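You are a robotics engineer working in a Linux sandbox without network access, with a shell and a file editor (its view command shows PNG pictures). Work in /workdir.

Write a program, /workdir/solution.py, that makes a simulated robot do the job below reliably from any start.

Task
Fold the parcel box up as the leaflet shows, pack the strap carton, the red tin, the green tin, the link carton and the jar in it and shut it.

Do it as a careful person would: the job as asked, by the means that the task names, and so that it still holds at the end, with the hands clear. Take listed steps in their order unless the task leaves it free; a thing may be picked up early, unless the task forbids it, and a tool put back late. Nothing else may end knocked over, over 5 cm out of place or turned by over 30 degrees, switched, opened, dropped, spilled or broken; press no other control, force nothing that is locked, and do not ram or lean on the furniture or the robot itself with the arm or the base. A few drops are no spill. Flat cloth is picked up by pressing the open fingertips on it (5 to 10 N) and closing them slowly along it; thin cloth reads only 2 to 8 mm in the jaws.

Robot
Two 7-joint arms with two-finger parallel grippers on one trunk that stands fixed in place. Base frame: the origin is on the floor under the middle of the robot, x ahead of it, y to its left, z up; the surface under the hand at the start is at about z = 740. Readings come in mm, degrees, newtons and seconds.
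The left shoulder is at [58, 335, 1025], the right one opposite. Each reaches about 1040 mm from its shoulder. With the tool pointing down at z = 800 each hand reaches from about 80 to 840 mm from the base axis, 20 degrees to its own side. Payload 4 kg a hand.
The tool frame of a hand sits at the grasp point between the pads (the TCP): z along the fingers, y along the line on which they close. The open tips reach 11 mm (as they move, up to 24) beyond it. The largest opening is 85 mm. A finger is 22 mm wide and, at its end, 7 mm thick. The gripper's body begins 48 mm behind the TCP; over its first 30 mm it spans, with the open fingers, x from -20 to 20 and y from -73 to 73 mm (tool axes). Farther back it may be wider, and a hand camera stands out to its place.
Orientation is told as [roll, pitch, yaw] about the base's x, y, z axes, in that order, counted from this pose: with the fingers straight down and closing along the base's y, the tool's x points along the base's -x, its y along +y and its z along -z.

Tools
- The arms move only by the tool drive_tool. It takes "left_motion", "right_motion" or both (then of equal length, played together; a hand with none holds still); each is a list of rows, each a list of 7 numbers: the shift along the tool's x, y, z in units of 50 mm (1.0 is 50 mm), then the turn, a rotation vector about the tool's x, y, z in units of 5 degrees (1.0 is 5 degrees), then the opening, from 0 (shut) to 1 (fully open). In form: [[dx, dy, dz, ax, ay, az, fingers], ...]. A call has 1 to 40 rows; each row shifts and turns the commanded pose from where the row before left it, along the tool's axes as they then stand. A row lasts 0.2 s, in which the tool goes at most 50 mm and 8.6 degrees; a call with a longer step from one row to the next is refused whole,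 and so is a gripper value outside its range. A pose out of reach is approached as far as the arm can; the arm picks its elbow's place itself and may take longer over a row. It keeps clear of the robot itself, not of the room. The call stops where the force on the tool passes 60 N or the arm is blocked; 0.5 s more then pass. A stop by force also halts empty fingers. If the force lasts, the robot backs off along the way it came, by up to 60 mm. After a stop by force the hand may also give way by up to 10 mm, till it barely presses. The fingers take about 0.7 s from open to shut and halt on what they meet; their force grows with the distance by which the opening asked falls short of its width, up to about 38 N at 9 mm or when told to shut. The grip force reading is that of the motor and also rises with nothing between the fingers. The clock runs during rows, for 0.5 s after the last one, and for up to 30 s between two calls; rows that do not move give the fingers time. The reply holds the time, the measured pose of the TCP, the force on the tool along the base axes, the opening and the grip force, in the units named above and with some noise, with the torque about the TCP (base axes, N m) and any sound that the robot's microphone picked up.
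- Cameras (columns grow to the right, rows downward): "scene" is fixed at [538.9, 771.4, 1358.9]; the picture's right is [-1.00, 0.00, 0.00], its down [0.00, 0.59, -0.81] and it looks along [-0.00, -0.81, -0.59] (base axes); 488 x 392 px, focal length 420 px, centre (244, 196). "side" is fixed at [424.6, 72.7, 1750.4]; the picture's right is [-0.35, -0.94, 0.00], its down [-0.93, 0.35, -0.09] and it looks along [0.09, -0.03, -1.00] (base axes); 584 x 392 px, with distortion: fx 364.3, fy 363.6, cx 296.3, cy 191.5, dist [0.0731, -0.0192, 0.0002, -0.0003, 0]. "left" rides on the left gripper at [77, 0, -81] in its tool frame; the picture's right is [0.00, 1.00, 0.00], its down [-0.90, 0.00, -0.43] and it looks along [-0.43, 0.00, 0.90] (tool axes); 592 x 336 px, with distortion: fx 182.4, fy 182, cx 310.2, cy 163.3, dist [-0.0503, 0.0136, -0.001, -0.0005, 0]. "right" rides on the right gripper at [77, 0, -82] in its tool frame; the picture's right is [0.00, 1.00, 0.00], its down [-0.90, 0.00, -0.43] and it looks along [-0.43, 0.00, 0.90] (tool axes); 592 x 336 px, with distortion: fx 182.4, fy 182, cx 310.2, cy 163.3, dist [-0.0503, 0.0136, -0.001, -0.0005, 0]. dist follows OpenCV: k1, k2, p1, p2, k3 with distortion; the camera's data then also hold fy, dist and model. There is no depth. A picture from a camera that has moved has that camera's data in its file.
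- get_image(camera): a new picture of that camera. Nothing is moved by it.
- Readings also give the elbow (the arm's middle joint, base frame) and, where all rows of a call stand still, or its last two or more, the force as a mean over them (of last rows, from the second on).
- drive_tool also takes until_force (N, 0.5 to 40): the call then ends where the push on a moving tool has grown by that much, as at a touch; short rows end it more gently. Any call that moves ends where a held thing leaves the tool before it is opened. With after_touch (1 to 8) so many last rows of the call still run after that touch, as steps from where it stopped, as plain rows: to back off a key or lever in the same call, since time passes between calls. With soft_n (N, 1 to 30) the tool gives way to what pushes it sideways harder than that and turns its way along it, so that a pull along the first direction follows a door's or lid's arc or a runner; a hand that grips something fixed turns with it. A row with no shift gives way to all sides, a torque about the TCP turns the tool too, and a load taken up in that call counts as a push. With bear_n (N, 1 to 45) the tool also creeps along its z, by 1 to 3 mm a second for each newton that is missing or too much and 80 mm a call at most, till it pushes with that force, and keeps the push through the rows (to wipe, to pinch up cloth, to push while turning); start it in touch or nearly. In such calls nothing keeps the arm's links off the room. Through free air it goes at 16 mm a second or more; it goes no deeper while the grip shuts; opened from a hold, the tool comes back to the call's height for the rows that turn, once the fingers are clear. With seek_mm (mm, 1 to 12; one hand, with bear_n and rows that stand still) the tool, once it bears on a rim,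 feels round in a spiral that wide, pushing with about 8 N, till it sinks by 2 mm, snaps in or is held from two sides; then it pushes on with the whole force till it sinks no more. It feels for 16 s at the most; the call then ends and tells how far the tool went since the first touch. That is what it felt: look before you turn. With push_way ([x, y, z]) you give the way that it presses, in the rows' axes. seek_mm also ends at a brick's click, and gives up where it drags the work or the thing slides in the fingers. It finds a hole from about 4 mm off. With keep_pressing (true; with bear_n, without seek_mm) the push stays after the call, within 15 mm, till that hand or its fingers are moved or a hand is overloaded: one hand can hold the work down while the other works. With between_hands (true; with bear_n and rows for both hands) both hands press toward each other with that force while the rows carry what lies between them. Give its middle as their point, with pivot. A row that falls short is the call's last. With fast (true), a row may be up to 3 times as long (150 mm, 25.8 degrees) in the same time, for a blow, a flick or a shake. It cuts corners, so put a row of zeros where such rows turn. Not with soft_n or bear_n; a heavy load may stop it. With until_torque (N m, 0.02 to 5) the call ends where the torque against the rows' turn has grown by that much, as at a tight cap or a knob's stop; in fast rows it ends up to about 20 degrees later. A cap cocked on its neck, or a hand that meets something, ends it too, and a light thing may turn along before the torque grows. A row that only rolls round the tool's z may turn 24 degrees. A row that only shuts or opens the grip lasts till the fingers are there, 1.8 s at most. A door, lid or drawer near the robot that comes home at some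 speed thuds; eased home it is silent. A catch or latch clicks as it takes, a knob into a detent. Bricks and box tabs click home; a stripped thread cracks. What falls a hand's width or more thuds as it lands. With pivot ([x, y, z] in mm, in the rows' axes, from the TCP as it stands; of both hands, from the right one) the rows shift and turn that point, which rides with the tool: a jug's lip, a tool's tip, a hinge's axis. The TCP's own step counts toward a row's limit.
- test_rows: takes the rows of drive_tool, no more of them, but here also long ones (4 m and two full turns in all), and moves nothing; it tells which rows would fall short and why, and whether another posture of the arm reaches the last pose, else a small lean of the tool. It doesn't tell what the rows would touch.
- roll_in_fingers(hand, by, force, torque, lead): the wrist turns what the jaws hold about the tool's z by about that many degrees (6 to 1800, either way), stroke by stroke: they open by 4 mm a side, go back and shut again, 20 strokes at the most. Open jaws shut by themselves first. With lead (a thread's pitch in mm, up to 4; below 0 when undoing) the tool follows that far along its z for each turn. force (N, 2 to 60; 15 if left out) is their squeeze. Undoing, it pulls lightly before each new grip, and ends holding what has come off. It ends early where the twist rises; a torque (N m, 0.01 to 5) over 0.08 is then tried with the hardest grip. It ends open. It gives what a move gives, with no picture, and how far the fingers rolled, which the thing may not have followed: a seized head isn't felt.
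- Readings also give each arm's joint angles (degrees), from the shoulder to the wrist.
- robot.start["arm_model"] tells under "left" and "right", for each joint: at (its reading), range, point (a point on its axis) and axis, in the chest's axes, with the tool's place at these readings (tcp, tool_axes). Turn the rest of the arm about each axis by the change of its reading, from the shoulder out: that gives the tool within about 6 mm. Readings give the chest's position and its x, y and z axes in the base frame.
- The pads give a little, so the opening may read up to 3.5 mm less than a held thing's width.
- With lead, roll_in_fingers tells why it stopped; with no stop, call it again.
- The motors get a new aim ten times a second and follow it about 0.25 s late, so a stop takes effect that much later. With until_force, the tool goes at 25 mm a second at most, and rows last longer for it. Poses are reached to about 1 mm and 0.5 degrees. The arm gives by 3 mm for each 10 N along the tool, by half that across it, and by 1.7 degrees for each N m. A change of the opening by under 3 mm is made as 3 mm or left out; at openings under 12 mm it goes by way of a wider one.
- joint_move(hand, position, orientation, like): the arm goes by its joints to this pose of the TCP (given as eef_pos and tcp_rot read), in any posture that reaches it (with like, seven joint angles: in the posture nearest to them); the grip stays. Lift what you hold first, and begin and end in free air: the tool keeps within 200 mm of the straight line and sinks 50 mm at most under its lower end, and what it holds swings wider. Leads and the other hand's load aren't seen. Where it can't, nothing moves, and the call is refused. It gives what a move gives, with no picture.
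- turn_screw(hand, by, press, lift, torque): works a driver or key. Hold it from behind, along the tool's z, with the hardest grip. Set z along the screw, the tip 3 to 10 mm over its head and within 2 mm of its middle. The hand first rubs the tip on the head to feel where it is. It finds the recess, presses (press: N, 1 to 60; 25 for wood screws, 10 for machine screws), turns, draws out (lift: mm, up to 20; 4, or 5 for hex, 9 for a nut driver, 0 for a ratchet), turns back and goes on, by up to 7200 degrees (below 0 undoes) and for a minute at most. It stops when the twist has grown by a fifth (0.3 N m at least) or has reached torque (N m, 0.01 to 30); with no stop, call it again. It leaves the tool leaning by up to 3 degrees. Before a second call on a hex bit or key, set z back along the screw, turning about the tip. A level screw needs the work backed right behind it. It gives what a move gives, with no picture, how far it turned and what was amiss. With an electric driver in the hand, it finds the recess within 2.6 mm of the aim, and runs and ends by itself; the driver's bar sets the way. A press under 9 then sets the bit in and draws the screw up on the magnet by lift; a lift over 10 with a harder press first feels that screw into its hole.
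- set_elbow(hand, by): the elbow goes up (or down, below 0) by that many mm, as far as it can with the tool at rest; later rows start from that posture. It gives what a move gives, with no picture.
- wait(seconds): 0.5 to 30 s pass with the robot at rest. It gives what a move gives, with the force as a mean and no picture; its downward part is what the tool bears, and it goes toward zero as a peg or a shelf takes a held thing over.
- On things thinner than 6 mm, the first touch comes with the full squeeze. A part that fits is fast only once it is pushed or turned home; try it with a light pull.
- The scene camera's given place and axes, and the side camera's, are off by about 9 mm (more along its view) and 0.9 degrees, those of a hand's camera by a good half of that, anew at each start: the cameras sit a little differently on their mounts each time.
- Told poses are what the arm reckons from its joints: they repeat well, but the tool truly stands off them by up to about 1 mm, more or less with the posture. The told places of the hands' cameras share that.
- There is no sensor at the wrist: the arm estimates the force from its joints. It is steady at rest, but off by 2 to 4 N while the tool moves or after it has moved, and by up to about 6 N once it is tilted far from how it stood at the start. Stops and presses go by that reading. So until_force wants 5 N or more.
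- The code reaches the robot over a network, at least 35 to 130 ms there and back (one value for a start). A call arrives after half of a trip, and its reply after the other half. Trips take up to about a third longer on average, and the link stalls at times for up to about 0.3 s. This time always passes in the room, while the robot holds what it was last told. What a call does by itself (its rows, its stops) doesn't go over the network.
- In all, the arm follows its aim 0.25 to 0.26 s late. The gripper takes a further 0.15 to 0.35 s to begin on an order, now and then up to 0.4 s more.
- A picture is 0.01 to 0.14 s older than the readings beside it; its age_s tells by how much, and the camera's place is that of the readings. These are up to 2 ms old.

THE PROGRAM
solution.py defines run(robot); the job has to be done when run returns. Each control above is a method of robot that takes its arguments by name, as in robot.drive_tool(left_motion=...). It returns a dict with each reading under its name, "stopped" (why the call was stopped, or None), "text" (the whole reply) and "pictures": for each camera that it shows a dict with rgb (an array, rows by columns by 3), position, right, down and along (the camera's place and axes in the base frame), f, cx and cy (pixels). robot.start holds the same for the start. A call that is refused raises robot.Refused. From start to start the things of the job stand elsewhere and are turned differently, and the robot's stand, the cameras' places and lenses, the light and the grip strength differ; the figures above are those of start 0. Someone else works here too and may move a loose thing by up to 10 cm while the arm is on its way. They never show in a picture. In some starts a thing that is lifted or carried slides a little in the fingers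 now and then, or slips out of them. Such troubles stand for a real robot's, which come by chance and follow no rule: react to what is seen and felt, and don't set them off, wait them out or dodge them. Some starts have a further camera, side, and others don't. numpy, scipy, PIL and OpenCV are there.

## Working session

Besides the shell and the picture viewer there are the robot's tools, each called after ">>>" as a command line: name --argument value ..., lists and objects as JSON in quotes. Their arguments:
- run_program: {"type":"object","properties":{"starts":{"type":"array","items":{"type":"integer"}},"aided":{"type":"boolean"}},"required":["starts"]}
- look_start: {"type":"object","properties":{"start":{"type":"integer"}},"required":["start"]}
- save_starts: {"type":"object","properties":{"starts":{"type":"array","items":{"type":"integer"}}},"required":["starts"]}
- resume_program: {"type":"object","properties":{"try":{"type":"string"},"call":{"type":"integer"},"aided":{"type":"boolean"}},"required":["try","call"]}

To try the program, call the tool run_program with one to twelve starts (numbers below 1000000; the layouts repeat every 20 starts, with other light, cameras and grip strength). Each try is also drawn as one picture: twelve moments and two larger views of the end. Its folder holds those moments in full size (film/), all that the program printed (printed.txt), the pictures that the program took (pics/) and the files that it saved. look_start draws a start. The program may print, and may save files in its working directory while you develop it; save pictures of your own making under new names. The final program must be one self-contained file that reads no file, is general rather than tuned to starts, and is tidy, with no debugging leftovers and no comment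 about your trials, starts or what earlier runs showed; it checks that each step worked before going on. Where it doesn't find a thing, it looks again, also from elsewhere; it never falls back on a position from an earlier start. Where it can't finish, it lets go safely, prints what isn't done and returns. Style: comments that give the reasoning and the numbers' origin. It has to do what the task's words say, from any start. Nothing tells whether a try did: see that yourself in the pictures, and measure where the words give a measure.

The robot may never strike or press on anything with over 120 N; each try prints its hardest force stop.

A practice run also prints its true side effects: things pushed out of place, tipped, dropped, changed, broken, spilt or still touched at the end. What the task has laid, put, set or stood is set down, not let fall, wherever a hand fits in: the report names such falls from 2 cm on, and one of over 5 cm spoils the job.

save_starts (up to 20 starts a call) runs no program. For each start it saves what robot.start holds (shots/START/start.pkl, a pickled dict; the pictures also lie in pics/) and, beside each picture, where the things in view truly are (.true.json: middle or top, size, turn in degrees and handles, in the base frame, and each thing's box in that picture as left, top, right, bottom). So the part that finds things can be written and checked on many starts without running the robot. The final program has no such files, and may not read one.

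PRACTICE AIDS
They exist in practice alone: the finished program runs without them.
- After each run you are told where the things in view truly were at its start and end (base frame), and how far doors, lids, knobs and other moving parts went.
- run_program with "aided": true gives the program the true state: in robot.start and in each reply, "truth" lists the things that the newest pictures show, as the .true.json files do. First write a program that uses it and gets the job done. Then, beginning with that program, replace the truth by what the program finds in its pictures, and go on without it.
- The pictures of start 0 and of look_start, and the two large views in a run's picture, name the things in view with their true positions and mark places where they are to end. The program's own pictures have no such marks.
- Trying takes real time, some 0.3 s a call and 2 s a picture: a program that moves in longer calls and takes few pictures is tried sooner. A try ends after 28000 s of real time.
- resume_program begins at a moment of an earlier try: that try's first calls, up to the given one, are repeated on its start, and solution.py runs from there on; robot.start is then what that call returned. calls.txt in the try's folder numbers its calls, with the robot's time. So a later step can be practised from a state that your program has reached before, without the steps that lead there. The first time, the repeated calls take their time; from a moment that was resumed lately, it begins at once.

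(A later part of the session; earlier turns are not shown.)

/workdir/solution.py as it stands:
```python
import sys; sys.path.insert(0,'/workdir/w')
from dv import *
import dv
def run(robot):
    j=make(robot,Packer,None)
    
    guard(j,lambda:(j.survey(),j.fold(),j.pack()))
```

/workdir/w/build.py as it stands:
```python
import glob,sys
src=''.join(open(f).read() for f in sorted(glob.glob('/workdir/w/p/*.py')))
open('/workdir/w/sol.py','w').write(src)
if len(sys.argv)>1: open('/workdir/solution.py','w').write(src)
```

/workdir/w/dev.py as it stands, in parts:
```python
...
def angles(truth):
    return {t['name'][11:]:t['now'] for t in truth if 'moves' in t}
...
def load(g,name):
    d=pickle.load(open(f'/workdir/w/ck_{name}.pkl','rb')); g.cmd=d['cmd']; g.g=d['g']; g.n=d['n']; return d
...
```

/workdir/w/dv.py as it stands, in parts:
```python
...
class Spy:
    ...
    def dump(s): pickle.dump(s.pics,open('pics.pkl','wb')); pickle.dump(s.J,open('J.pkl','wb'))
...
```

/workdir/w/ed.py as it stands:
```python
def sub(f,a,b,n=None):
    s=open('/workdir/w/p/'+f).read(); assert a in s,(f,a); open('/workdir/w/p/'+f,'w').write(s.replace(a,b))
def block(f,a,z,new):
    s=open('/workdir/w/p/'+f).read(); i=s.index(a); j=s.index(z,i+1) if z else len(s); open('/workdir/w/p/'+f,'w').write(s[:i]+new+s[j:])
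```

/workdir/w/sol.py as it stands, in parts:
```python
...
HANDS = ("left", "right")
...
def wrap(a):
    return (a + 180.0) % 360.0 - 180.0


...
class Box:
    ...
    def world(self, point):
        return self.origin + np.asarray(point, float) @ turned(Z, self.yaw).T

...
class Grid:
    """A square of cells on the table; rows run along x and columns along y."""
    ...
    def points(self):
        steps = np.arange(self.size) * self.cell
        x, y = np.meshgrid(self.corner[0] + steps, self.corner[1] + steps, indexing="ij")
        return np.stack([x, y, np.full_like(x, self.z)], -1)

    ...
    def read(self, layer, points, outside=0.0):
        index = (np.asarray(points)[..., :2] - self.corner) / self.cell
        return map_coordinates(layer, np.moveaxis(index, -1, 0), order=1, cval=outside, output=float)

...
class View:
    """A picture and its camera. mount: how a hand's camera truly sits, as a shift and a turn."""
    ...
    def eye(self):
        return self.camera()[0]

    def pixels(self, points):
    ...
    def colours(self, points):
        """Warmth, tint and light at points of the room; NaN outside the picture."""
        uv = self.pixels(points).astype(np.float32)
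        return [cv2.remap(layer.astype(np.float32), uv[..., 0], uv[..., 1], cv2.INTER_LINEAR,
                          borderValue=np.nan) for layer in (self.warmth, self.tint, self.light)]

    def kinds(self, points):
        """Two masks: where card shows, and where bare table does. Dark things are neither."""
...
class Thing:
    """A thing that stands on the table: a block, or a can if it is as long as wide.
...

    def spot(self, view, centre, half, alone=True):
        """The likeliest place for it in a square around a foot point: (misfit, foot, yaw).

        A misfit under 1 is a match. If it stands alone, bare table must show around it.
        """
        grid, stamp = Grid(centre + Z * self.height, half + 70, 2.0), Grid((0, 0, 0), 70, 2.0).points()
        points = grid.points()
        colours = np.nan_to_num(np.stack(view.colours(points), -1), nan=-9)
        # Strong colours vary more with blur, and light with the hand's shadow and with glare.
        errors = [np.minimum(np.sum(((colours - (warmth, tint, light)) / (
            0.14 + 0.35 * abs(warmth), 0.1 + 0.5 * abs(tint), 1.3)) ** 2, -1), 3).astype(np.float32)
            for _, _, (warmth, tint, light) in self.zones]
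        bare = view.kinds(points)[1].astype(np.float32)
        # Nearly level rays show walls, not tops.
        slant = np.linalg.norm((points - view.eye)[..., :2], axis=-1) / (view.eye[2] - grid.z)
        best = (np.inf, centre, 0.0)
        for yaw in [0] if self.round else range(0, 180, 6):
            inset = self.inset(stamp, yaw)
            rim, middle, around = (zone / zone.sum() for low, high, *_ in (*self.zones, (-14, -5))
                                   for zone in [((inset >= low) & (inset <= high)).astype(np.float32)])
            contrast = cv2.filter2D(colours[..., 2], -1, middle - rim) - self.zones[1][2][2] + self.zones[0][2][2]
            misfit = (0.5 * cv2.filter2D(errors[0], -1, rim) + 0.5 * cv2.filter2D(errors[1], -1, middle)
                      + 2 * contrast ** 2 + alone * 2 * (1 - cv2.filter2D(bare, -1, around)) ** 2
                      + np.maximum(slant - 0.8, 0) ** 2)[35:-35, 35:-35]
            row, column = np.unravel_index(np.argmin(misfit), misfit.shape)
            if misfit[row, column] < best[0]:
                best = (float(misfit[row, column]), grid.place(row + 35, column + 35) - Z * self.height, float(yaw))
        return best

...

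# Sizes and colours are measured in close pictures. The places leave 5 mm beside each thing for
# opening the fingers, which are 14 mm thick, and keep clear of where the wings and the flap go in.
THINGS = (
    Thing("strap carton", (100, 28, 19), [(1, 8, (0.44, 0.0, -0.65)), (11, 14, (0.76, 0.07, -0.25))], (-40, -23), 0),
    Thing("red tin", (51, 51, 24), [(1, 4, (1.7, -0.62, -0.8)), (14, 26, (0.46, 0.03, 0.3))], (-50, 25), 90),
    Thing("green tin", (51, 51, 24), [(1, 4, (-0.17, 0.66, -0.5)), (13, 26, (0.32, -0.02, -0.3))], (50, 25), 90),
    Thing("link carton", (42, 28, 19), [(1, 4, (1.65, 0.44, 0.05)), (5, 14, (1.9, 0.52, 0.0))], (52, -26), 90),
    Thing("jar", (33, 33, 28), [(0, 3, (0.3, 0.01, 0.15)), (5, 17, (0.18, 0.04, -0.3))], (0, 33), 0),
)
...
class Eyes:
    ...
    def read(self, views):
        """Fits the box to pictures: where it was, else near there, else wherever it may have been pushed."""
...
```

```bash
cd /workdir/w; ./lq 080
```

```text
== /workdir/runs/080_start20
STEP 16 call 400 t=978 packing the jar []
 HITCH the fingers missed it ['line 1404, in stow']
  pic71 n432 share 1.00 box [422.2  -5.7] 270.2 err [-0.7  1.8] -0.2
 RETRY 1
  inbox pic72 False off [149.3 278.9] 0 tilt 0
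STEP 17 call 480 t=1154 shutting the lid []
  pic93 n530 share 1.00 box [423.1  -6.9] 270.3 err [0.1 0.9] -0.3 BE+=84(89) flap=75 back=88 lid=93
END 1290.5
== /workdir/runs/080_start21
STEP 11 call 272 t=707 raising the back wall []
  pic37 n298 share 0.99 box [633.2 -69.7] 88.5 err [-1.4  4.2] 0.5 back=39 lid=7(6)
STEP 13 call 319 t=838 packing the strap carton []
  inbox pic52 True off [ 1.  -4.1] 0 tilt 0
STEP 18 call 430 t=1069 shutting the lid []
 HITCH the holding hand found nothing to press on ['line 1465, in shut', 'line 1415, in tilt_lid', 'line 1164, in hold_corner']
  pic72 n439 share 1.00 box [530.6 -49.7] 87.9 err [-1.3  0.5] 0.1 back=38 lid=11
 RETRY 1
 HITCH the holding hand found nothing to press on ['line 1465, in shut', 'line 1415, in tilt_lid', 'line 1164, in hold_corner']
  pic74 n449 share 1.00 box [530.4 -49.5] 88.0 err [-1.5  0.3] -0.0 back=38 lid=11
 RETRY 2
 HITCH the holding hand found nothing to press on ['line 1465, in shut', 'line 1415, in tilt_lid', 'line 1164, in hold_corner']
  pic76 n458 share 1.00 box [530.3 -49.6] 87.9 err [-1.4  0.2] 0.1 back=38 lid=10
 RETRY 3
 HITCH the holding hand found nothing to press on ['line 1465, in shut', 'line 1415, in tilt_lid', 'line 1164, in hold_corner']
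  pic78 n467 share 1.00 box [530.1 -49.5] 88.0 err [-1.5  0. ] -0.0 back=38 lid=11
 RETRY 4
 HITCH the holding hand found nothing to press on ['line 1465, in shut', 'line 1415, in tilt_lid', 'line 1164, in hold_corner']
FAILED shutting the lid did not work

END 1219.0
== /workdir/runs/080_start23
STEP 10 call 261 t=650 folding the flap []
  pic35 n282 share 0.98 box [661.5 -28.5] 90.6 err [-0.6 -0.5] 0.4 flap=0(0)
 RETRY 1
  pic37 n304 share 0.98 box [661.  -25.9] 90.8 err [-1.2 -1. ] 0.2 flap=7(4)
 RETRY 2
STEP 13 call 371 t=931 packing the strap carton []
  inbox pic56 True off [ 1.5 -4.5] 0 tilt 0
STEP 14 call 401 t=997 packing the red tin []
 HITCH it is no longer where it was ['line 1404, in stow']
  pic59 n410 share 0.99 box [544.3   0.5] 90.7 err [-1.5  1.3] 0.3
 RETRY 1
  inbox pic60 False off [191.4  95.2] 0 tilt 0
 HITCH it is no longer where it was ['line 1404, in stow']
  pic69 n437 share 0.99 box [544.5   0.4] 90.6 err [-1.4  1.5] 0.4
 RETRY 2
  inbox pic70 False off [191.2  95.1] 0 tilt 0
 HITCH it is no longer where it was ['line 1404, in stow']
  pic79 n464 share 0.99 box [544.3  -0.1] 90.6 err [-0.9  1.3] 0.4
 RETRY 3
  inbox pic80 False off [190.   95.9] 0 tilt 0
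 HITCH it is no longer where it was ['line 1404, in stow']
  pic89 n490 share 1.00 box [544.9  -0.7] 90.8 err [-0.3  1.9] 0.2
 RETRY 4
  inbox pic90 False off [190.1  96. ] 0 tilt 0
STEP 18 call 575 t=1363 shutting the lid []
 HITCH the holding hand found nothing to press on ['line 1465, in shut', 'line 1415, in tilt_lid', 'line 1164, in hold_corner']
  pic110 n585 share 1.00 box [541.7   0.1] 90.7 err [-1.1 -1.3] 0.3 back=42 lid=0
 RETRY 1
 HITCH the holding hand found nothing to press on ['line 1465, in shut', 'line 1415, in tilt_lid', 'line 1164, in hold_corner']
  pic112 n596 share 1.00 box [541.9  -0.6] 91.1 err [-0.5 -1.1] -0.1 FE+=83(90) back=42 lid=0(0)
 RETRY 2
 HITCH the holding hand found nothing to press on ['line 1465, in shut', 'line 1415, in tilt_lid', 'line 1164, in hold_corner']
  pic114 n607 share 1.00 box [541.2   0.4] 90.7 err [-1.4 -1.8] 0.3 back=43 lid=0
 RETRY 3
   TXT 634 stopped in row 4 (right hand): the held thing left the tool; the commanded pose is now the measured one
   TXT 637 stopped in row 4 (right hand): the held thing left the tool; the commanded pose is now the measured one
   TXT 638 stopped in row 3 (right hand): the held thing left the tool; the commanded pose is now the measured one
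  pic120 n664 share 1.00 box [543.4  -0.3] 90.8 err [-0.7 -1.6] 0.2 FE+=83(90) flap=67 back=89 lid=91(95)
END 1621.5
== /workdir/runs/080_start24
STEP 7 call 187 t=513 sliding the box []
   TXT 188 the right upper arm leant on something, up to 31 N / stopped in row 13 (right hand): the arm was blocked (upper arm on something outside); the commanded pose is now the measured one
 HITCH stopped in row 13 (right hand): the arm was blocked (upper arm on something outside); the commanded pose is now the measured one ['line 1037, in slide', 'line 1027, in map_room', 'line 746, in withdraw']
  pic25 n192 share 1.00 box [507.   -8.4] 270.8 err [-1.4  1.1] 0.2
 RETRY 1
   TXT 193 the right upper arm leant on something, up to 47 N / stopped in row 14 (right hand): the arm was blocked (upper arm on something outside); the commanded pose is now the measured one
 HITCH stopped in row 14 (right hand): the arm was blocked (upper arm on something outside); the commanded pose is now the measured one ['line 1037, in slide', 'line 1027, in map_room', 'line 746, in withdraw']
  pic27 n197 share 1.00 box [507.2  -8.7] 270.9 err [-1.7  0.8] 0.1
 RETRY 2
   TXT 198 the right upper arm leant on something, up to 31 N
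   TXT 199 the right upper arm leant on something, up to 25 N
STEP 17 call 412 t=1016 shutting the lid []
  pic68 n463 share 1.00 box [420.3  -9. ] 270.9 err [ 1.  -1.3] 0.1 BE+=84(89) flap=63 back=88 lid=93
END 1156.6
== /workdir/runs/080_start27
STEP 18 call 435 t=1028 shutting the lid []
 HITCH the holding hand found nothing to press on ['line 1465, in shut', 'line 1415, in tilt_lid', 'line 1164, in hold_corner']
  pic66 n445 share 0.98 box [539.9  -8.1] 90.0 err [-0.9  0.9] 0.0 back=36 lid=11
 RETRY 1
 HITCH the holding hand found nothing to press on ['line 1465, in shut', 'line 1415, in tilt_lid', 'line 1164, in hold_corner']
  pic68 n454 share 0.98 box [539.6  -7.8] 90.0 err [-1.2  0.6] 0.0 back=35 lid=12
 RETRY 2
 HITCH the holding hand found nothing to press on ['line 1467, in shut', 'line 1430, in tuck_flap', 'line 1164, in hold_corner']
  pic72 n479 share 0.99 box [541.4  -7.2] 89.9 err [-1.8  1.4] 0.1 back=48 lid=37(35)
 RETRY 3
   TXT 487 stopped in row 4 (right hand): the held thing left the tool; the commanded pose is now the measured one
  pic76 n513 share 0.99 box [541.   -7.9] 89.4 err [-2.1  0.9] -0.4 flap=63 back=86 lid=99
END 1258.7
== /workdir/runs/080_start28
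STEP 15 call 360 t=886 packing the link carton []
 HITCH the fingers missed it ['line 1404, in stow']
  pic55 n373 share 1.00 box [415.8   5.4] 271.4 err [-0.6  1.3] -0.4
 RETRY 1
  inbox pic56 False off [137.2 275. ] -66 tilt 0
STEP 17 call 420 t=1015 shutting the lid []
  pic74 n470 share 1.00 box [416.9   6.5] 272.3 err [-1.5  0.2] -0.3 BE-=85(89) flap=66 back=88 lid=93(94)
END 1157.2
== /workdir/runs/080_start29
STEP 17 call 395 t=981 shutting the lid []
  pic64 n444 share 0.97 box [424.1  -9.2] 267.1 err [-0.3  1.9] 0.9 flap=69 back=84 lid=91
END 1122.5
== /workdir/runs/080_start30
STEP 17 call 411 t=1002 shutting the lid []
  pic70 n466 share 0.98 box [410.9   8. ] 272.3 err [0.1 1.1] -0.3 flap=72(86) back=85 lid=91(94)
END 1151.2
```

```bash
cd /workdir/w && cat jj.py; cat show.py | head -40; sed -n '/STEP 7 /,/STEP 11/p' ../runs/080_start23/log.txt | cut -c1-170; sed -n '/STEP 14 /,/RETRY 2/p' ../runs/080_start23/log.txt | cut -c1-170;  sed -n '/STEP 16 /,/STEP 17/p' ../runs/080_start20/log.txt | cut -c1-170
```

```text
import pickle,glob,sys,numpy as np
d=sorted(glob.glob(f'/workdir/runs/{sys.argv[1]}*'))[0]; h=sys.argv[2]; J=pickle.load(open(d+'/J.pkl','rb')); last=None
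S=np.array([60,335*(1 if h=='left' else -1),1025.])
for n,k,r in J:
    q,e,p,o=map(np.array,r[h])
    if last is None or np.abs(q-last)[:3].max()>float(sys.argv[3]): print(n,q.round().astype(int).tolist(),'elbow',(e-S).round().astype(int).tolist(),'tcp',p.round().astype(int).tolist()); last=q
"show.py run idx... : pictures with card/bare classes"
import sys,glob,pickle
from sol import *
d=sorted(glob.glob(f'/workdir/runs/{sys.argv[1]}*'))[-1]; P=pickle.load(open(d+'/pics.pkl','rb'))
T=[]
for i in map(int,sys.argv[2:]):
    p=P[i]; v=View(p,740.); w,t,l=v.warmth,v.tint,v.light
    im=np.asarray(p['rgb']).copy(); r=np.log(im[...,0]+6.)-np.log(im[...,2]+6.); a=np.polyfit(w.ravel(),r.ravel(),1); print(i,p['cam'],'cool,span',a[::-1].round(2))
    k=np.stack([np.clip(w,0,1.5)*170,np.clip(t*2+.5,0,1)*255,np.clip(1-w,0,1)*255],-1).astype(np.uint8)
    T.append(np.vstack([im,k]))
cv2.imwrite('/workdir/w/a.png',cv2.resize(np.hstack(T),None,fx=.7,fy=.7,interpolation=cv2.INTER_AREA)[...,::-1])
STEP 7 call 191 t=494 sliding the box []
  pic27 n202 share 1.00 box [491.6 -12.1] 90.0 err [-1.9 -0.4] 0.0
  pic29 n213 share 1.00 box [661.8 -31.4] 89.8 err [-1.6 -0.2] 0.2
STEP 8 call 213 t=541 folding a wing [-1]
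  pic31 n237 share 1.00 box [660.1 -33.3] 89.6 err [ 0.3 -0.9] 0.4 W-=95(95)
STEP 9 call 237 t=593 folding a wing [1]
  pic33 n261 share 1.00 box [662.1 -32.7] 89.6 err [ 0.7 -0.9] 0.4 W+=94
STEP 10 call 261 t=650 folding the flap []
  pic35 n282 share 0.98 box [661.5 -28.5] 90.6 err [-0.6 -0.5] 0.4 flap=0(0)
 RETRY 1
  pic37 n304 share 0.98 box [661.  -25.9] 90.8 err [-1.2 -1. ] 0.2 flap=7(4)
 RETRY 2
  pic39 n325 share 0.99 box [661.9 -23.9] 90.9 err [-0.1  0.9] 0.1 flap=65(67)
STEP 11 call 325 t=808 raising the back wall []
STEP 14 call 401 t=997 packing the red tin []
  find [418.2 140.3] 0 err [-1.8  1.3] 0 tilt 0 z 0
  plan [418.2 140.3] ('left', 270, 180.00000000000003, 7)
 HITCH it is no longer where it was ['File "/workdir/w/sol.py", line 1404, in stow']
  pic59 n410 share 0.99 box [544.3   0.5] 90.7 err [-1.5  1.3] 0.3
 RETRY 1
  pic60 n413 share 1.00 box [542.1  -0.8] 90.8 err [-0.2 -0.9] 0.2
  inbox pic60 False off [191.4  95.2] 0 tilt 0
  find [418.5 140.6] 0 err [-1.5  1.6] 0 tilt 0 z 0
  plan [418.5 140.6] ('left', 270, 180.0, 7)
 HITCH it is no longer where it was ['File "/workdir/w/sol.py", line 1404, in stow']
  pic69 n437 share 0.99 box [544.5   0.4] 90.6 err [-1.4  1.5] 0.4
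 RETRY 2
STEP 16 call 400 t=978 packing the jar []
  find [531.9 418.5] 0 err [-203.1  572.5] 0 tilt 0 z 0
  plan [531.9 418.5] ('left', 15, 0.0, 0)
  measure pic68 [566.9 454.4] 0 err [-168.1  608.4] 0 tilt 0 z 0
  plan [566.9 454.4] ('left', 15, 0.0, 0)
  measure pic69 [571.9 458.8] 0 err [-163.1  612.8] 0 tilt 0 z 0
 HITCH the fingers missed it ['File "/workdir/w/sol.py", line 1404, in stow']
  pic71 n432 share 1.00 box [422.2  -5.7] 270.2 err [-0.7  1.8] -0.2
 RETRY 1
  pic72 n434 share 1.00 box [422.4  -6.1] 270.3 err [-1.1  1.6] -0.3
  inbox pic72 False off [149.3 278.9] 0 tilt 0
  find [ 732.3 -155.5] 0 err [-2.7 -1.5] 0 tilt 0 z 0
  plan [ 732.3 -155.5] ('right', 15, 180.0, 0)
  measure pic85 [ 733.5 -155.5] 0 err [-1.5 -1.5] 0 tilt 0 z 0
  pic86 n474 share 1.00 box [424.7  -5.7] 270.2 err [-0.7 -0.7] -0.2
   TXT 476 stopped in row 13 (right hand): the force on the tool changed by as much as was asked; the commanded pose now lies on the row's line, as far along as the tool 
  pic87 n480 share 0.99 box [422.4  -5.9] 270.3 err [-0.9  1.6] -0.3
  inbox pic87 True off [-0.7  0.6] 0 tilt 0
STEP 17 call 480 t=1154 shutting the lid []
```

```bash
cd /workdir/w && python3 - <<'F'
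import pickle,numpy as np
np.set_printoptions(precision=0,suppress=True,linewidth=200)
J=pickle.load(open('../runs/080_start24/J.pkl','rb'))
last=None
for n,k,d in J:
    a,e,p,r=map(np.array,d['right'])
    if 140<n<203 and (last is None or np.abs(a-last).max()>6): print(n,k[:5],a,e,p,r); last=a
F
```

```text
141 drive [ 20.  44.  -8.  93.   8.  43. -32.] [ 338. -234. 1326.] [ 517. -113.  787.] [  -0.    0. -180.]
144 drive [ 37.  44.  -8.  57.   6.  79. -44.] [ 297. -158. 1327.] [515.  63. 960.] [  -0.    0. -180.]
146 drive [ 24.  33.  -9.  78.   5.  69. -33.] [ 270. -243. 1379.] [515. -77. 959.] [  -0.    0. -180.]
148 drive [ 14.  37. -56. 104.  35.  59.  96.] [ 304. -278. 1364.] [322.  -8. 894.] [0. 1. 0.]
152 drive [ 21.  49. -44. 110.  48.  43.  87.] [ 354. -224. 1306.] [329.  -7. 771.] [-0.  1.  0.]
156 drive [ 16.  48. -48. 104.  44.  51.  96.] [ 357. -251. 1313.] [361.  -7. 806.] [-0.  1.  0.]
158 drive [ 20.  45. -47. 109.  45.  46.  89.] [ 340. -238. 1325.] [322.  -7. 802.] [0. 1. 0.]
160 drive [ 12.  52. -49.  87.  41.  62. 110.] [ 381. -271. 1290.] [462.  -7. 834.] [0. 1. 0.]
161 drive [  2.  52. -52.  96.  43.  45. 112.] [ 390. -329. 1286.] [472. -11. 815.] [12. -0.  0.]
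173 drive [ -10.   86. -106.  103.   83.   92.  175.] [ 471. -414. 1064.] [443. -47. 845.] [ -0. -12.  90.]
174 drive [ -12.   62.  -79.  103.   63.   62. -101.] [ 419. -414. 1227.] [443. -47. 846.] [-12.  -3. 164.]
175 drive [  -5.   50.  -56.  105.   46.   43. -161.] [ 377. -364. 1299.] [443. -47. 819.] [ -0. -12.  90.]
177 drive [  -0.   47.  -49.  105.   41.   39. -157.] [ 367. -340. 1313.] [443. -46. 811.] [ -0. -12.  90.]
184 drive [ 19.  58. -66.  54.  51.  92. -67.] [ 397. -224. 1253.] [516.  64. 958.] [  0.  -0. 180.]
186 drive [ -3.  52. -72.  76.  49.  86. -65.] [ 386. -359. 1290.] [516. -76. 959.] [  0.   0. 180.]
188 drive [-62.  41. -93. 107.  42.  80. -41.] [ 175. -577. 1346.] [ 404. -370.  982.] [   0.    0. -180.]
189 drive [ 19.  56. -63.  56.  48.  90. -66.] [ 391. -226. 1263.] [515.  62. 959.] [   0.    0. -180.]
191 drive [ -3.  50. -69.  76.  46.  83. -62.] [ 377. -358. 1300.] [517. -78. 959.] [   0.    0. -180.]
193 drive [-68.  38. -92. 108.  40.  77. -34.] [ 143. -572. 1359.] [ 396. -394.  984.] [   0.    1. -179.]
194 drive [ 19.  55. -60.  56.  46.  89. -65.] [ 386. -226. 1270.] [514.  62. 959.] [  0.   0. 180.]
196 drive [ -2.  48. -66.  76.  43.  82. -61.] [ 369. -352. 1309.] [516. -78. 959.] [  0.   0. 180.]
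198 drive [-77.  39. -93. 108.  40.  78. -27.] [ 108. -585. 1357.] [ 381. -438.  984.] [   0.    0. -180.]
199 joint [-19.   8.  -0. 110.   0.  62.  19.] [ 116. -355. 1441.] [ 380. -440.  985.] [   0.   -0. -180.]
```

```bash
cd /workdir/w && cat mont.py; python3 - <<'F'
import pickle,numpy as np,cv2
from sol import *
A=pickle.load(open('../runs/080_start23/pics.pkl','rb')); B=pickle.load(open('../runs/080_start20/pics.pkl','rb'))
im=np.vstack([np.hstack([A[35]['rgb'],A[57]['rgb']]),np.hstack([B[68]['rgb'],B[69]['rgb']])])
cv2.imwrite('a.png',im[...,::-1])
for k in (7,10,13,14):
    d=pickle.load(open(f'../runs/080_start23/ck{k}.pkl','rb')); print(k,d['job']['room'].edge)
F
```

```text
import sys,glob,os
from PIL import Image, ImageDraw
# mont.py run cols scale pattern [l t r b]
d=sorted(glob.glob('/workdir/runs/*'))[-1] if sys.argv[1]=='.' else glob.glob(f'/workdir/runs/{sys.argv[1]}*')[0]
cols=int(sys.argv[2]); s=float(sys.argv[3])
fs=sorted(f for p in sys.argv[4].split(',') for f in glob.glob(f'{d}/{p}.png'))
ims=[Image.open(f).convert('RGB') for f in fs]
if len(sys.argv)>5: ims=[i.crop(tuple(int(a) for a in sys.argv[5:9])) for i in ims]
ims=[i.resize((int(i.width*s),int(i.height*s)),Image.BICUBIC) for i in ims]
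w=max(i.width for i in ims); h=max(i.height for i in ims)
M=Image.new('RGB',(w*min(cols,len(ims)),h*((len(ims)+cols-1)//cols)))
for k,(i,f) in enumerate(zip(ims,fs)):
    ImageDraw.Draw(i).text((3,3),os.path.basename(f)[:-4],fill=(255,255,0)); M.paste(i,((k%cols)*w,(k//cols)*h))
M.save('/workdir/w/a.png'); print(M.size,len(fs))
7  
356
10  
0.00885 x + 357.9
13  
356
14  
356
```

View /workdir/w/a.png

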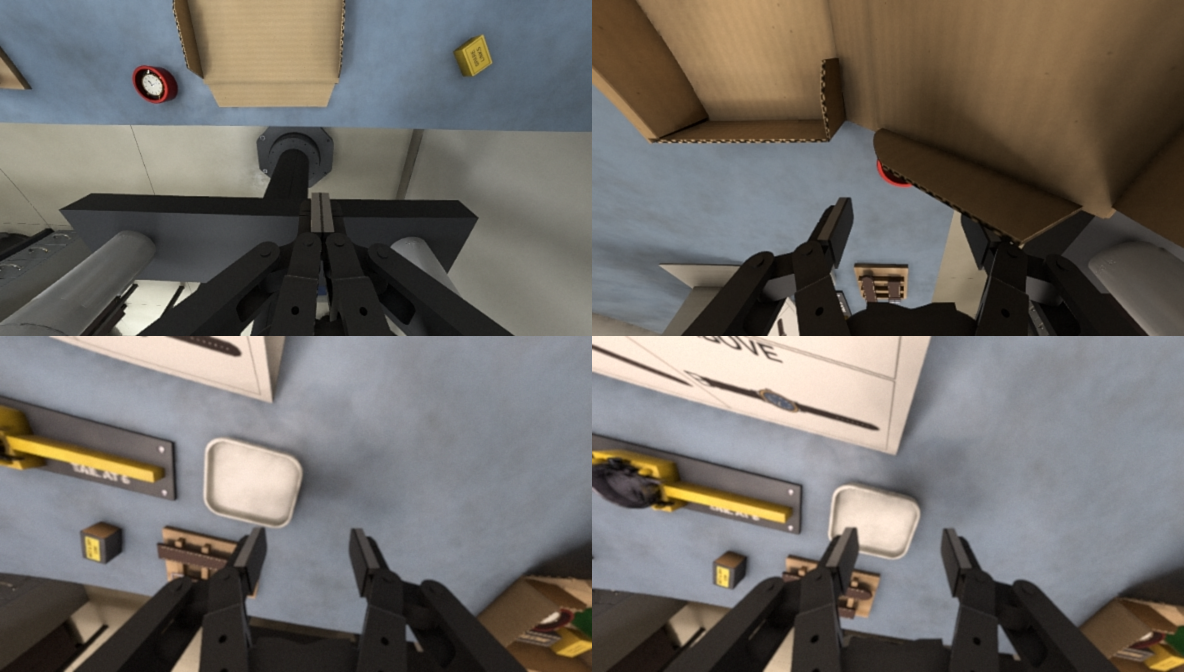

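```bash
cd /workdir/w && cat > jarset.py <<'F'
import pickle,glob,numpy as np,cv2
from sol import *
S=[]
for d in sorted(glob.glob('../runs/07[345]*')+glob.glob('../runs/08*')):
    try: P=pickle.load(open(d+'/pics.pkl','rb'))
    except: continue
    for i,p in enumerate(P):
        if p['cam'] not in HANDS or i<8 or not p['truth']: continue
        T={t['name']:t for t in p['truth']}
        h=p['position'][2]-740; gap=p['aim'][p['cam']].gap
        kind='over' if abs(h-380)<4 else 'close' if h<200 and gap>40 else 'inbox' if abs(h-320)<4 and p['box'].angles.get('back',0)>20 else None
        if kind: S.append(dict(run=d[8:],i=i,kind=kind,p=p,T=T,gap=gap))
pickle.dump(S,open('jarset.pkl','wb')); print(len(S))
rows={'over':[],'close':[],'inbox':[]}; seen=set()
for s in S:
    t=s['T'].get('jar')
    if not t: continue
    v=View(s['p'],740.,s['p']['mount'],None,s['gap']); c=np.array(t['centre'],float); c[2]=t['foot_top_z'][1]
    if np.linalg.norm((c-v.eye)[:2])/(v.eye[2]-c[2])>0.75 or (s['run'],s['kind']) in seen: continue
    if s['kind']=='inbox' and np.linalg.norm(c[:2]-s['p']['box'].origin[:2])>60: continue
    seen.add((s['run'],s['kind']))
    uv=v.pixels(Grid(c,35,0.7).points()).astype(np.float32)
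    rows[s['kind']].append(cv2.remap(np.asarray(s['p']['rgb']),uv[...,0],uv[...,1],cv2.INTER_LINEAR))
n=12; R=[]
for k,r in rows.items():
    r=r[:24]; r+=[r[0]*0]*(-len(r)%n); R+=[np.hstack(r[i:i+n]) for i in range(0,len(r),n)]
cv2.imwrite('a.png',np.vstack(R)[...,::-1])
F
python3 jarset.py
```

```text
486
```

View /workdir/w/a.png

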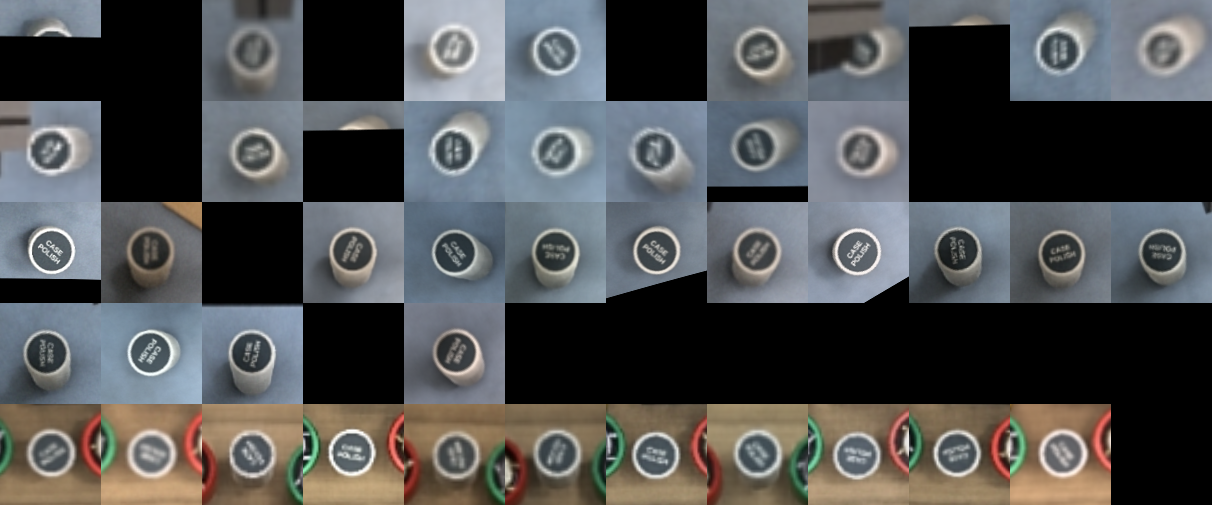

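```bash
cd /workdir/w && cat > jt.py <<'F'
import pickle,numpy as np,cv2,sys
from sol import *
np.set_printoptions(precision=2,suppress=True,linewidth=200)
S=pickle.load(open('jarset.pkl','rb')); th=THINGS[4]
def maps(view,centre,half,alone):
    grid, stamp = Grid(centre + Z * th.height, half + 70, 2.0), Grid((0, 0, 0), 70, 2.0).points()
    points = grid.points(); colours = np.nan_to_num(np.stack(view.colours(points), -1), nan=-9)
    errors = [np.minimum(np.sum(((colours - (w, t, l)) / (0.14 + 0.35 * abs(w), 0.1 + 0.5 * abs(t), 1.3)) ** 2, -1), 3).astype(np.float32) for _, _, (w, t, l) in th.zones]
    bare = view.kinds(points)[1].astype(np.float32)
    slant = np.linalg.norm((points - view.eye)[..., :2], axis=-1) / (view.eye[2] - grid.z)
    inset = th.inset(stamp, 0)
    rim, middle, around = (zone / zone.sum() for low, high, *_ in (*th.zones, (-14, -5)) for zone in [((inset >= low) & (inset <= high)).astype(np.float32)])
    f=lambda a,k:cv2.filter2D(a,-1,k.astype(np.float32))
    L=colours[...,2]
    M=dict(col=.5*f(errors[0],rim)+.5*f(errors[1],middle),con=f(L,middle-rim),al=alone*2*(1-f(bare,around))**2,sl=np.maximum(slant-.8,0)**2)
    ang=np.degrees(np.arctan2(stamp[...,1],stamp[...,0]))
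    for nm,(a,b,n) in dict(w1=(3.5,7.5,6),w2=(4,8,4),w3=(3,6,8)).items():
        C=[]
        for k in range(n):
            sec=np.abs(wrap(ang-360*k/n))<=180/n; r=sec&(inset>=-0.5)&(inset<=2.7); d=sec&(inset>=a)&(inset<=b)
            C.append(f(L,r/r.sum()-d/d.sum()))
        M[nm]=np.min(C,0)
    return {k:v[35:-35,35:-35] for k,v in M.items()},points[35:-35,35:-35]
R=[]
for s in S:
    v=View(s['p'],740.,s['p']['mount'],None,s['gap']); t=s['T'].get('jar')
    if s['kind']=='inbox': continue
    c=np.array([*v.eye[:2],740.]) if s['kind']=='over' else np.array([*s['p']['aim'][s['p']['cam']].tip[:2],740.])
    M,P=maps(v,c,300 if s['kind']=='over' else 130,True)
    d=np.linalg.norm(P[...,:2]-t['centre'][:2],axis=-1) if t else np.full(P.shape[:2],999.)
    keep=(M['col']+M['al']+M['sl']<1.3)
    R.append((s['run'],s['i'],s['kind'],{k:x[keep] for k,x in M.items()},d[keep],P[keep]))
pickle.dump(R,open('jt.pkl','wb'))
F
python3 jt.py; cat > jt2.py <<'F'
import pickle,numpy as np
np.set_printoptions(precision=2,suppress=True,linewidth=200)
R=pickle.load(open('jt.pkl','rb'))
def ev(name,f):
    for kind in ('over','close'):
        tr={};fa={}
        for run,i,k,M,d,P in R:
            if k!=kind or not len(d): continue
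            m=f(M)
            if (d<6).any(): tr[run]=min(tr.get(run,9),m[d<6].min())
            if (d>20).any(): fa[run]=min(fa.get(run,9),m[d>20].min())
        print(name,kind,'true',np.sort(list(tr.values()))[::-1][:9],'false',np.sort(list(fa.values()))[:7])
b=lambda M:M['col']+M['al']+M['sl']
ev('old',lambda M:b(M)+2*(M['con']+.45)**2)
for w in('w1','w2','w3'):
    ev(w,lambda M:b(M)+np.clip(1-M[w]/.15,0,9)**2)
    ev(w+'e',lambda M:b(M)+np.exp(-M[w]/.1))
F
python3 jt2.py
```

```text
old over true [0.19 0.17 0.17 0.14 0.11 0.11 0.11 0.1  0.1 ] false [0.59 0.6  0.67 0.68 0.69 0.7  0.71]
old close true [0.67 0.55 0.53 0.47 0.47 0.46 0.41 0.4  0.39] false [0.69 0.73 0.76 0.8  0.8  0.81 0.81]
w1 over true [0.17 0.16 0.16 0.11 0.11 0.11 0.1  0.1  0.1 ] false [0.81 0.81 0.83 0.87 0.88 0.91 0.91]
w1 close true [0.49 0.45 0.44 0.42 0.37 0.35 0.34 0.32 0.32] false [0.69 0.79 0.8  0.84 0.88 0.94 0.96]
w1e over true [0.25 0.22 0.17 0.17 0.17 0.15 0.14 0.13 0.12] false [1.04 1.05 1.07 1.08 1.1  1.12 1.13]
w1e close true [0.49 0.45 0.44 0.42 0.37 0.35 0.34 0.34 0.32] false [0.95 1.05 1.06 1.09 1.14 1.18 1.2 ]
w2 over true [0.17 0.16 0.16 0.11 0.11 0.11 0.1  0.1  0.1 ] false [0.7  0.7  0.74 0.74 0.79 0.8  0.8 ]
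w2 close true [0.49 0.45 0.44 0.42 0.37 0.35 0.34 0.32 0.32] false [0.66 0.75 0.76 0.81 0.82 0.85 0.85]
w2e over true [0.21 0.17 0.16 0.16 0.14 0.12 0.11 0.11 0.11] false [0.95 0.96 1.   1.01 1.05 1.05 1.05]
w2e close true [0.49 0.45 0.44 0.42 0.37 0.35 0.34 0.34 0.32] false [0.81 0.94 0.96 0.99 1.05 1.08 1.09]
w3 over true [0.2  0.16 0.16 0.16 0.15 0.13 0.11 0.11 0.1 ] false [0.86 0.99 1.01 1.02 1.04 1.12 1.14]
w3 close true [0.49 0.45 0.44 0.42 0.37 0.35 0.34 0.34 0.32] false [0.8  0.95 0.97 0.98 1.07 1.08 1.15]
w3e over true [0.46 0.36 0.34 0.32 0.3  0.23 0.23 0.23 0.2 ] false [1.07 1.19 1.19 1.19 1.23 1.24 1.29]
w3e close true [0.49 0.48 0.46 0.43 0.42 0.38 0.37 0.35 0.35] false [1.06 1.19 1.21 1.23 1.29 1.34 1.34]/workdir/w/jt2.py:17: RuntimeWarning: overflow encountered in exp
  ev(w+'e',lambda M:b(M)+np.exp(-M[w]/.1))
```

```bash
cd /workdir/w && python3 - <<'F'
from ed import *
sub('c_things.py','''            contrast = cv2.filter2D(colours[..., 2], -1, middle - rim) - self.zones[1][2][2] + self.zones[0][2][2]
            misfit = (0.5 * cv2.filter2D(errors[0], -1, rim) + 0.5 * cv2.filter2D(errors[1], -1, middle)
                      + 2 * contrast ** 2 + alone * 2 * (1 - cv2.filter2D(bare, -1, around)) ** 2
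                      + np.maximum(slant - 0.8, 0) ** 2)[35:-35, 35:-35]
''','''            misfit = (0.5 * cv2.filter2D(errors[0], -1, rim) + 0.5 * cv2.filter2D(errors[1], -1, middle)
                      + self.shading(colours[..., 2], stamp, rim, middle) + np.maximum(slant - 0.8, 0) ** 2
                      + alone * 2 * (1 - cv2.filter2D(bare, -1, around)) ** 2)[35:-35, 35:-35]
''')
sub('c_things.py','''    def spot(self''','''    def shading(self, light, stamp, rim, middle):
        """The misfit of the contrast between its middle and its rim, which holds in shade too."""
        return 2 * (cv2.filter2D(light, -1, middle - rim) - self.zones[1][2][2] + self.zones[0][2][2]) ** 2

    def spot(self''')
sub('c_things.py','''

# Sizes and colours''','''

class Jar(Thing):
    """It is hardly more coloured than a stain on the table, but has a white ring all round its dark label."""

    def shading(self, light, stamp, rim, middle):
        inset, angle = self.inset(stamp, 0), np.degrees(np.arctan2(stamp[..., 1], stamp[..., 0]))
        contrasts = []
        for toward in range(0, 360, 60):
            ring, label = ((np.abs(wrap(angle - toward)) <= 30) & (inset >= low) & (inset <= high)
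                           for low, high in ((-0.5, 2.7), (3.5, 7.5)))
            contrasts.append(cv2.filter2D(light, -1, (ring / ring.sum() - label / label.sum()).astype(np.float32)))
        return 1.2 * np.exp(-10 * np.maximum(np.min(contrasts, 0), -0.1))


# Sizes and colours''')
sub('c_things.py','Thing("jar"','Jar("jar"')
F
python3 build.py; cat > jt3.py <<'F'
import pickle,numpy as np,sys
from sol import *
from multiprocessing import Pool
np.set_printoptions(precision=2,suppress=True,linewidth=200)
S=pickle.load(open('jarset.pkl','rb'))
def one(k):
    s=S[k]; v=View(s['p'],740.,s['p']['mount'],None,s['gap']); out=[]
    for th in THINGS:
        t=s['T'].get(th.name); b=s['p']['box']
        inb=bool(t) and t['foot_top_z'][0]>741.5
        if s['kind']=='over': m,f,y=th.spot(v,np.array([*v.eye[:2],740.]),300)
        elif s['kind']=='close':
            tip=s['p']['aim'][s['p']['cam']].tip; m,f,y=th.spot(v,np.array([*tip[:2],740.]),130)
        else: m,f,y=th.spot(v,b.world((0,0,3)),110,alone=False)
        ok=bool(t) and np.linalg.norm(f[:2]-t['centre'][:2])<12
        aimed=s['kind']!='close' or (ok and np.linalg.norm(tip[:2]-f[:2])<20)
        out.append((s['run'],s['i'],s['kind'],th.name,m,ok,inb,aimed,f))
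    return out
cv2.setNumThreads(1)
with Pool() as p: R=sum(p.map(one,range(len(S))),[])
pickle.dump(R,open('jt3.pkl','wb'))
for th in THINGS:
    for kind in ('over','close','inbox'):
        r=[x for x in R if x[3]==th.name and x[2]==kind]
        tr=[x[4] for x in r if x[5] and x[7] and x[6]==(kind=='inbox')]; fa=[x[4] for x in r if not x[5]]
        if kind=='over':
            D={}
            for x in r:
                if x[5] and not x[6]: D[x[0]]=min(D.get(x[0],9),x[4])
            tr=list(D.values())
        print(th.name,kind,len(tr),'true',np.sort(tr)[::-1][:5],'false',np.sort(fa)[:5])
print([(x[1],round(x[4],2),x[5]) for x in R if x[0]=='080_start20' and x[3]=='jar' and x[2]=='over'])
F
nproc; time python3 jt3.py
```

```text
2
strap carton over 21 true [0.21 0.17 0.16 0.16 0.16] false [0.55 0.58 0.76 0.77 0.87]
strap carton close 19 true [0.53 0.51 0.44 0.4  0.37] false [1.21 1.22 1.27 1.31 1.32]
strap carton inbox 66 true [0.44 0.4  0.37 0.37 0.36] false []
red tin over 21 true [1.83 0.58 0.57 0.49 0.37] false [1.85 1.86 1.88 1.9  1.94]
red tin close 20 true [2.35 1.76 0.9  0.6  0.5 ] false [1.75 1.83 1.86 1.89 1.91]
red tin inbox 50 true [0.87 0.79 0.79 0.78 0.76] false [2.94 3.01 3.11 3.13 3.14]
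green tin over 21 true [0.6  0.44 0.43 0.37 0.25] false [1.59 1.61 1.61 1.61 1.63]
green tin close 19 true [0.56 0.54 0.52 0.52 0.52] false [1.72 1.75 1.76 1.81 1.82]
green tin inbox 38 true [0.95 0.94 0.94 0.92 0.9 ] false [1.8  1.82 1.83 1.83 1.85]
link carton over 21 true [0.17 0.15 0.12 0.11 0.11] false [0.36 0.45 0.93 1.24 1.35]
link carton close 20 true [0.4  0.36 0.29 0.29 0.27] false [0.82 0.99 1.28 1.99 2.25]
link carton inbox 25 true [0.12 0.12 0.1  0.1  0.1 ] false [1.78 1.78 1.8  1.81 1.81]
jar over 20 true [0.26 0.24 0.18 0.17 0.17] false [1.18 1.2  1.21 1.23 1.24]
jar close 17 true [0.5  0.5  0.49 0.44 0.42] false [1.38 1.41 1.45 1.45 1.46]
jar inbox 11 true [0.6  0.56 0.51 0.49 0.48] false [1.56 1.63 1.69 1.78 1.79]
[(16, 1.77, np.False_), (17, 1.46, np.False_), (18, 0.28, np.True_), (19, 1.83, np.False_), (24, 1.78, np.False_), (25, 0.56, np.True_), (26, 0.18, np.True_), (27, 1.64, np.False_), (38, 1.58, np.False_), (39, 1.21, np.False_), (40, 1.31, np.False_), (41, 1.77, np.False_), (42, 1.65, np.False_), (43, 0.11, np.True_), (47, 1.83, np.False_), (48, 1.25, np.False_), (49, 1.25, np.False_), (50, 1.94, np.False_), (51, 1.74, np.False_), (52, 1.48, np.False_), (62, 1.82, np.False_), (63, 1.25, np.False_), (64, 1.45, np.False_), (65, 1.9, np.False_), (66, 1.76, np.False_), (67, 1.43, np.False_), (73, 1.8, np.False_), (74, 1.26, np.False_), (75, 1.31, np.False_), (76, 1.88, np.False_), (77, 1.76, np.False_), (78, 1.39, np.False_), (79, 1.63, np.False_), (80, 1.43, np.False_), (81, 1.46, np.False_), (82, 1.88, np.False_), (83, 1.23, np.False_), (84, 0.16, np.True_)]
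real	6m55.846s
user	13m8.432s
sys	0m18.689s
```

```bash
cd /workdir/w && python3 - <<'F'
import pickle,numpy as np,cv2
from sol import *
R=pickle.load(open('jt3.pkl','rb')); S={(s['run'],s['i']):s for s in pickle.load(open('jarset.pkl','rb'))}
for x in R:
    t=S[x[0],x[1]]['T'].get(x[3])
    if (not x[5] and x[4]<1.0) or (x[5] and x[4]>1.2 and x[3]=='red tin' and x[0]!='080_start23' and x[2]!='over'): print(x[:4],round(x[4],2),x[8][:2],t and t['centre'])
D={}
for x in R:
    if x[3]=='red tin' and x[2]=='over' and x[5] and not x[6]: D.setdefault(x[0],[]).append((x[1],round(x[4],2)))
print({k:v for k,v in D.items() if min(a[1] for a in v)>0.45})
B=pickle.load(open('../runs/080_start20/pics.pkl','rb'))
im=np.vstack([np.hstack([B[i]['rgb'] for i in r]) for r in ((50,51),(52,67))]); print(B[52]['position'])
cv2.imwrite('a.png',im[...,::-1])
F
```

```text
('073_start308', 9, 'over', 'strap carton') 0.96 [657.19014465 327.3768454 ] [392.0, 163.0, 749.0]
('073_start409', 10, 'close', 'red tin') 1.52 [449. 246.] [448.0, 247.0, 752.0]
('073_start613', 16, 'close', 'link carton') 0.82 [ 353. -180.] [337.0, -172.0, 749.0]
('074_start14', 13, 'close', 'red tin') 2.29 [446.5690402  56.3293798] [448.0, 57.0, 755.0]
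('074_start14', 16, 'close', 'red tin') 2.58 [447.41011191  58.66793033] [448.0, 57.0, 755.0]
('074_start14', 19, 'close', 'red tin') 2.58 [446.83668331  55.70070436] [448.0, 57.0, 755.0]
('074_start14', 22, 'close', 'red tin') 2.37 [447.39913219  55.73550874] [448.0, 57.0, 755.0]
('075_start20', 27, 'over', 'strap carton') 0.55 [564.40372132 274.30278414] [559.0, 292.0, 749.0]
('075_start20', 75, 'over', 'strap carton') 0.99 [404.05088401 450.41877216] [402.0, 37.0, 752.0]
('075_start20', 76, 'over', 'strap carton') 0.77 [409.64748412 452.81952409] [402.0, 37.0, 752.0]
('080_start20', 17, 'over', 'link carton') 0.36 [ 635.91489194 -194.59833464] [637.0, -208.0, 749.0]
('080_start20', 27, 'over', 'strap carton') 0.58 [565.10441081 273.50584382] [559.0, 292.0, 749.0]
('080_start20', 80, 'over', 'strap carton') 1.0 [404.73174402 451.78191483] [400.0, 33.0, 752.0]
('080_start20', 81, 'over', 'strap carton') 0.76 [410.32942261 452.08077905] [400.0, 33.0, 752.0]
('080_start23', 62, 'over', 'strap carton') 0.9 [490.51476988 392.61289551] [570.0, -39.0, 752.0]
('080_start23', 73, 'over', 'strap carton') 0.98 [460.39383238 356.08599138] [570.0, -39.0, 752.0]
('080_start23', 96, 'over', 'strap carton') 0.95 [ 969.60572043 -309.85770627] [570.0, -39.0, 752.0]
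('080_start24', 43, 'over', 'strap carton') 0.95 [632.22910654 218.15427167] [652.0, 202.0, 749.0]
('080_start28', 58, 'over', 'strap carton') 0.87 [347.31236396 341.80419081] [392.0, 44.0, 752.0]
('080_start29', 27, 'over', 'link carton') 0.45 [ 549.08296613 -350.98121475] [550.0, -365.0, 749.0]
('080_start29', 44, 'close', 'red tin') 1.85 [450.84113966 245.4910645 ] [448.0, 247.0, 752.0]
('080_start29', 50, 'close', 'link carton') 0.99 [ 563.31028584 -361.17211685] [550.0, -365.0, 749.0]
('080_start30', 52, 'over', 'link carton') 0.93 [ 384.38177074 -317.16287725] [365.0, -318.0, 749.0]
{'073_start102': [(8, 0.49), (9, 0.66)], '073_start308': [(8, 0.58)], '073_start510': [(8, 1.83)], '080_start20': [(16, 0.81), (24, 0.63), (25, 0.61), (40, 1.26), (48, 0.72), (49, 0.57)]}
[ 689.5 -262.9 1120. ]
```

View /workdir/w/a.png

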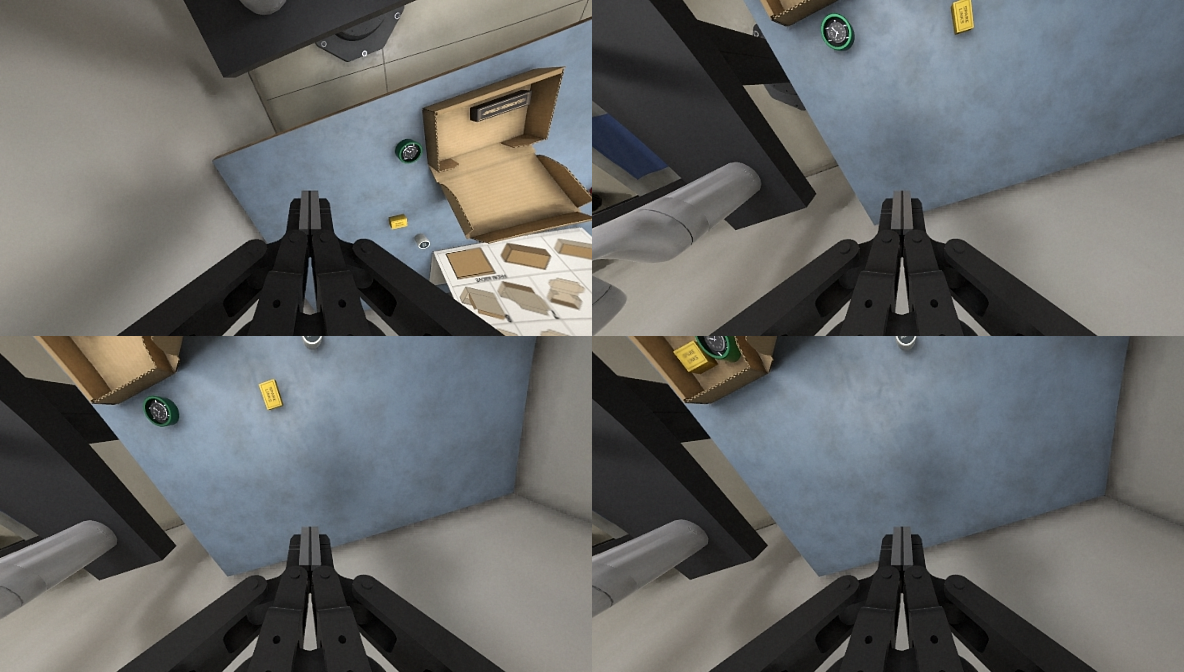

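```bash
cd /workdir/w && cat > js.py <<'F'
"js.py run : extremes of the joints"
import pickle,glob,sys,re,numpy as np
for d in sorted(glob.glob(f'/workdir/runs/{sys.argv[1]}*')):
    J=pickle.load(open(d+'/J.pkl','rb')); st=[(int(m[2]),int(m[1])) for m in re.finditer(r'STEP (\d+) call (\d+)',open(d+'/log.txt').read())]
    step=lambda n:max([0]+[k for c,k in st if c<n]); s=d[-7:]
    for h,sg in(('left',1),('right',-1)):
        e=sorted((-sg*r[h][1][1],n) for n,k,r in J)[0]; z=sorted((r[h][1][2],n) for n,k,r in J)[0]
        s+=f" | {h[0]} ey {-sg*e[0]:.0f}@{e[1]}/{step(e[1])} ez {z[0]:.0f}@{z[1]}/{step(z[1])} J7 {sorted({step(n) for n,k,r in J if abs(r[h][0][6])>168})}"
    print(s,'jm',sum(k=='joint_move' for n,k,r in J),'se',sum(k=='set_elbow' for n,k,r in J))
F
python3 js.py 080; python3 - <<'F'
import pickle,glob,numpy as np,json
# right end of the table per layout, from the start pictures
import sys; sys.path.insert(0,'/workdir/w')
from sol import *
for d in sorted(glob.glob('/workdir/runs/080*')):
    P=pickle.load(open(d+'/pics.pkl','rb')); g=Grid((560,-500,740),400,4.); pts=g.points(); B=np.zeros(pts.shape[:2],bool)
    for p in P:
        if p['cam']=='right': B|=View(p,740.,p['mount'],None,85).kinds(pts)[1]
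    B=cv2.morphologyEx(B.astype(np.uint8),cv2.MORPH_OPEN,np.ones((5,5),np.uint8))>0
    rows=np.flatnonzero((pts[:,0,0]>420)&(pts[:,0,0]<700))
    print(d[-7:],np.median([pts[r,B[r].argmax(),1] for r in rows]))
F
```

```text
start20 | l ey 608@192/7 ez 1086@173/6 J7 [6] | r ey -371@443/16 ez 1144@265/10 J7 [] jm 5 se 0
start21 | l ey 385@321/13 ez 1144@281/11 J7 [] | r ey -435@68/2 ez 1206@156/6 J7 [0] jm 3 se 0
start23 | l ey 539@443/14 ez 1133@334/11 J7 [] | r ey -489@1/0 ez 1165@154/6 J7 [] jm 5 se 0
start24 | l ey 352@72/2 ez 1224@162/6 J7 [] | r ey -585@198/7 ez 1064@173/6 J7 [0, 6] jm 5 se 0
start27 | l ey 356@339/13 ez 1148@301/11 J7 [] | r ey -477@1/0 ez 1160@409/16 J7 [] jm 3 se 0
start28 | l ey 408@376/15 ez 1152@261/10 J7 [6] | r ey -421@15/0 ez 1238@394/15 J7 [0] jm 5 se 0
start29 | l ey 373@159/6 ez 1197@158/6 J7 [] | r ey -623@185/7 ez 1069@170/6 J7 [0, 6] jm 3 se 0
start30 | l ey 397@173/6 ez 1152@264/10 J7 [6] | r ey -418@25/1 ez 1247@243/9 J7 [0] jm 6 se 0
start20 -584.0
start21 -748.0
start23 -684.0
start24 -636.0
start27 -640.0
start28 -736.0
start29 -692.0
start30 -600.0
```

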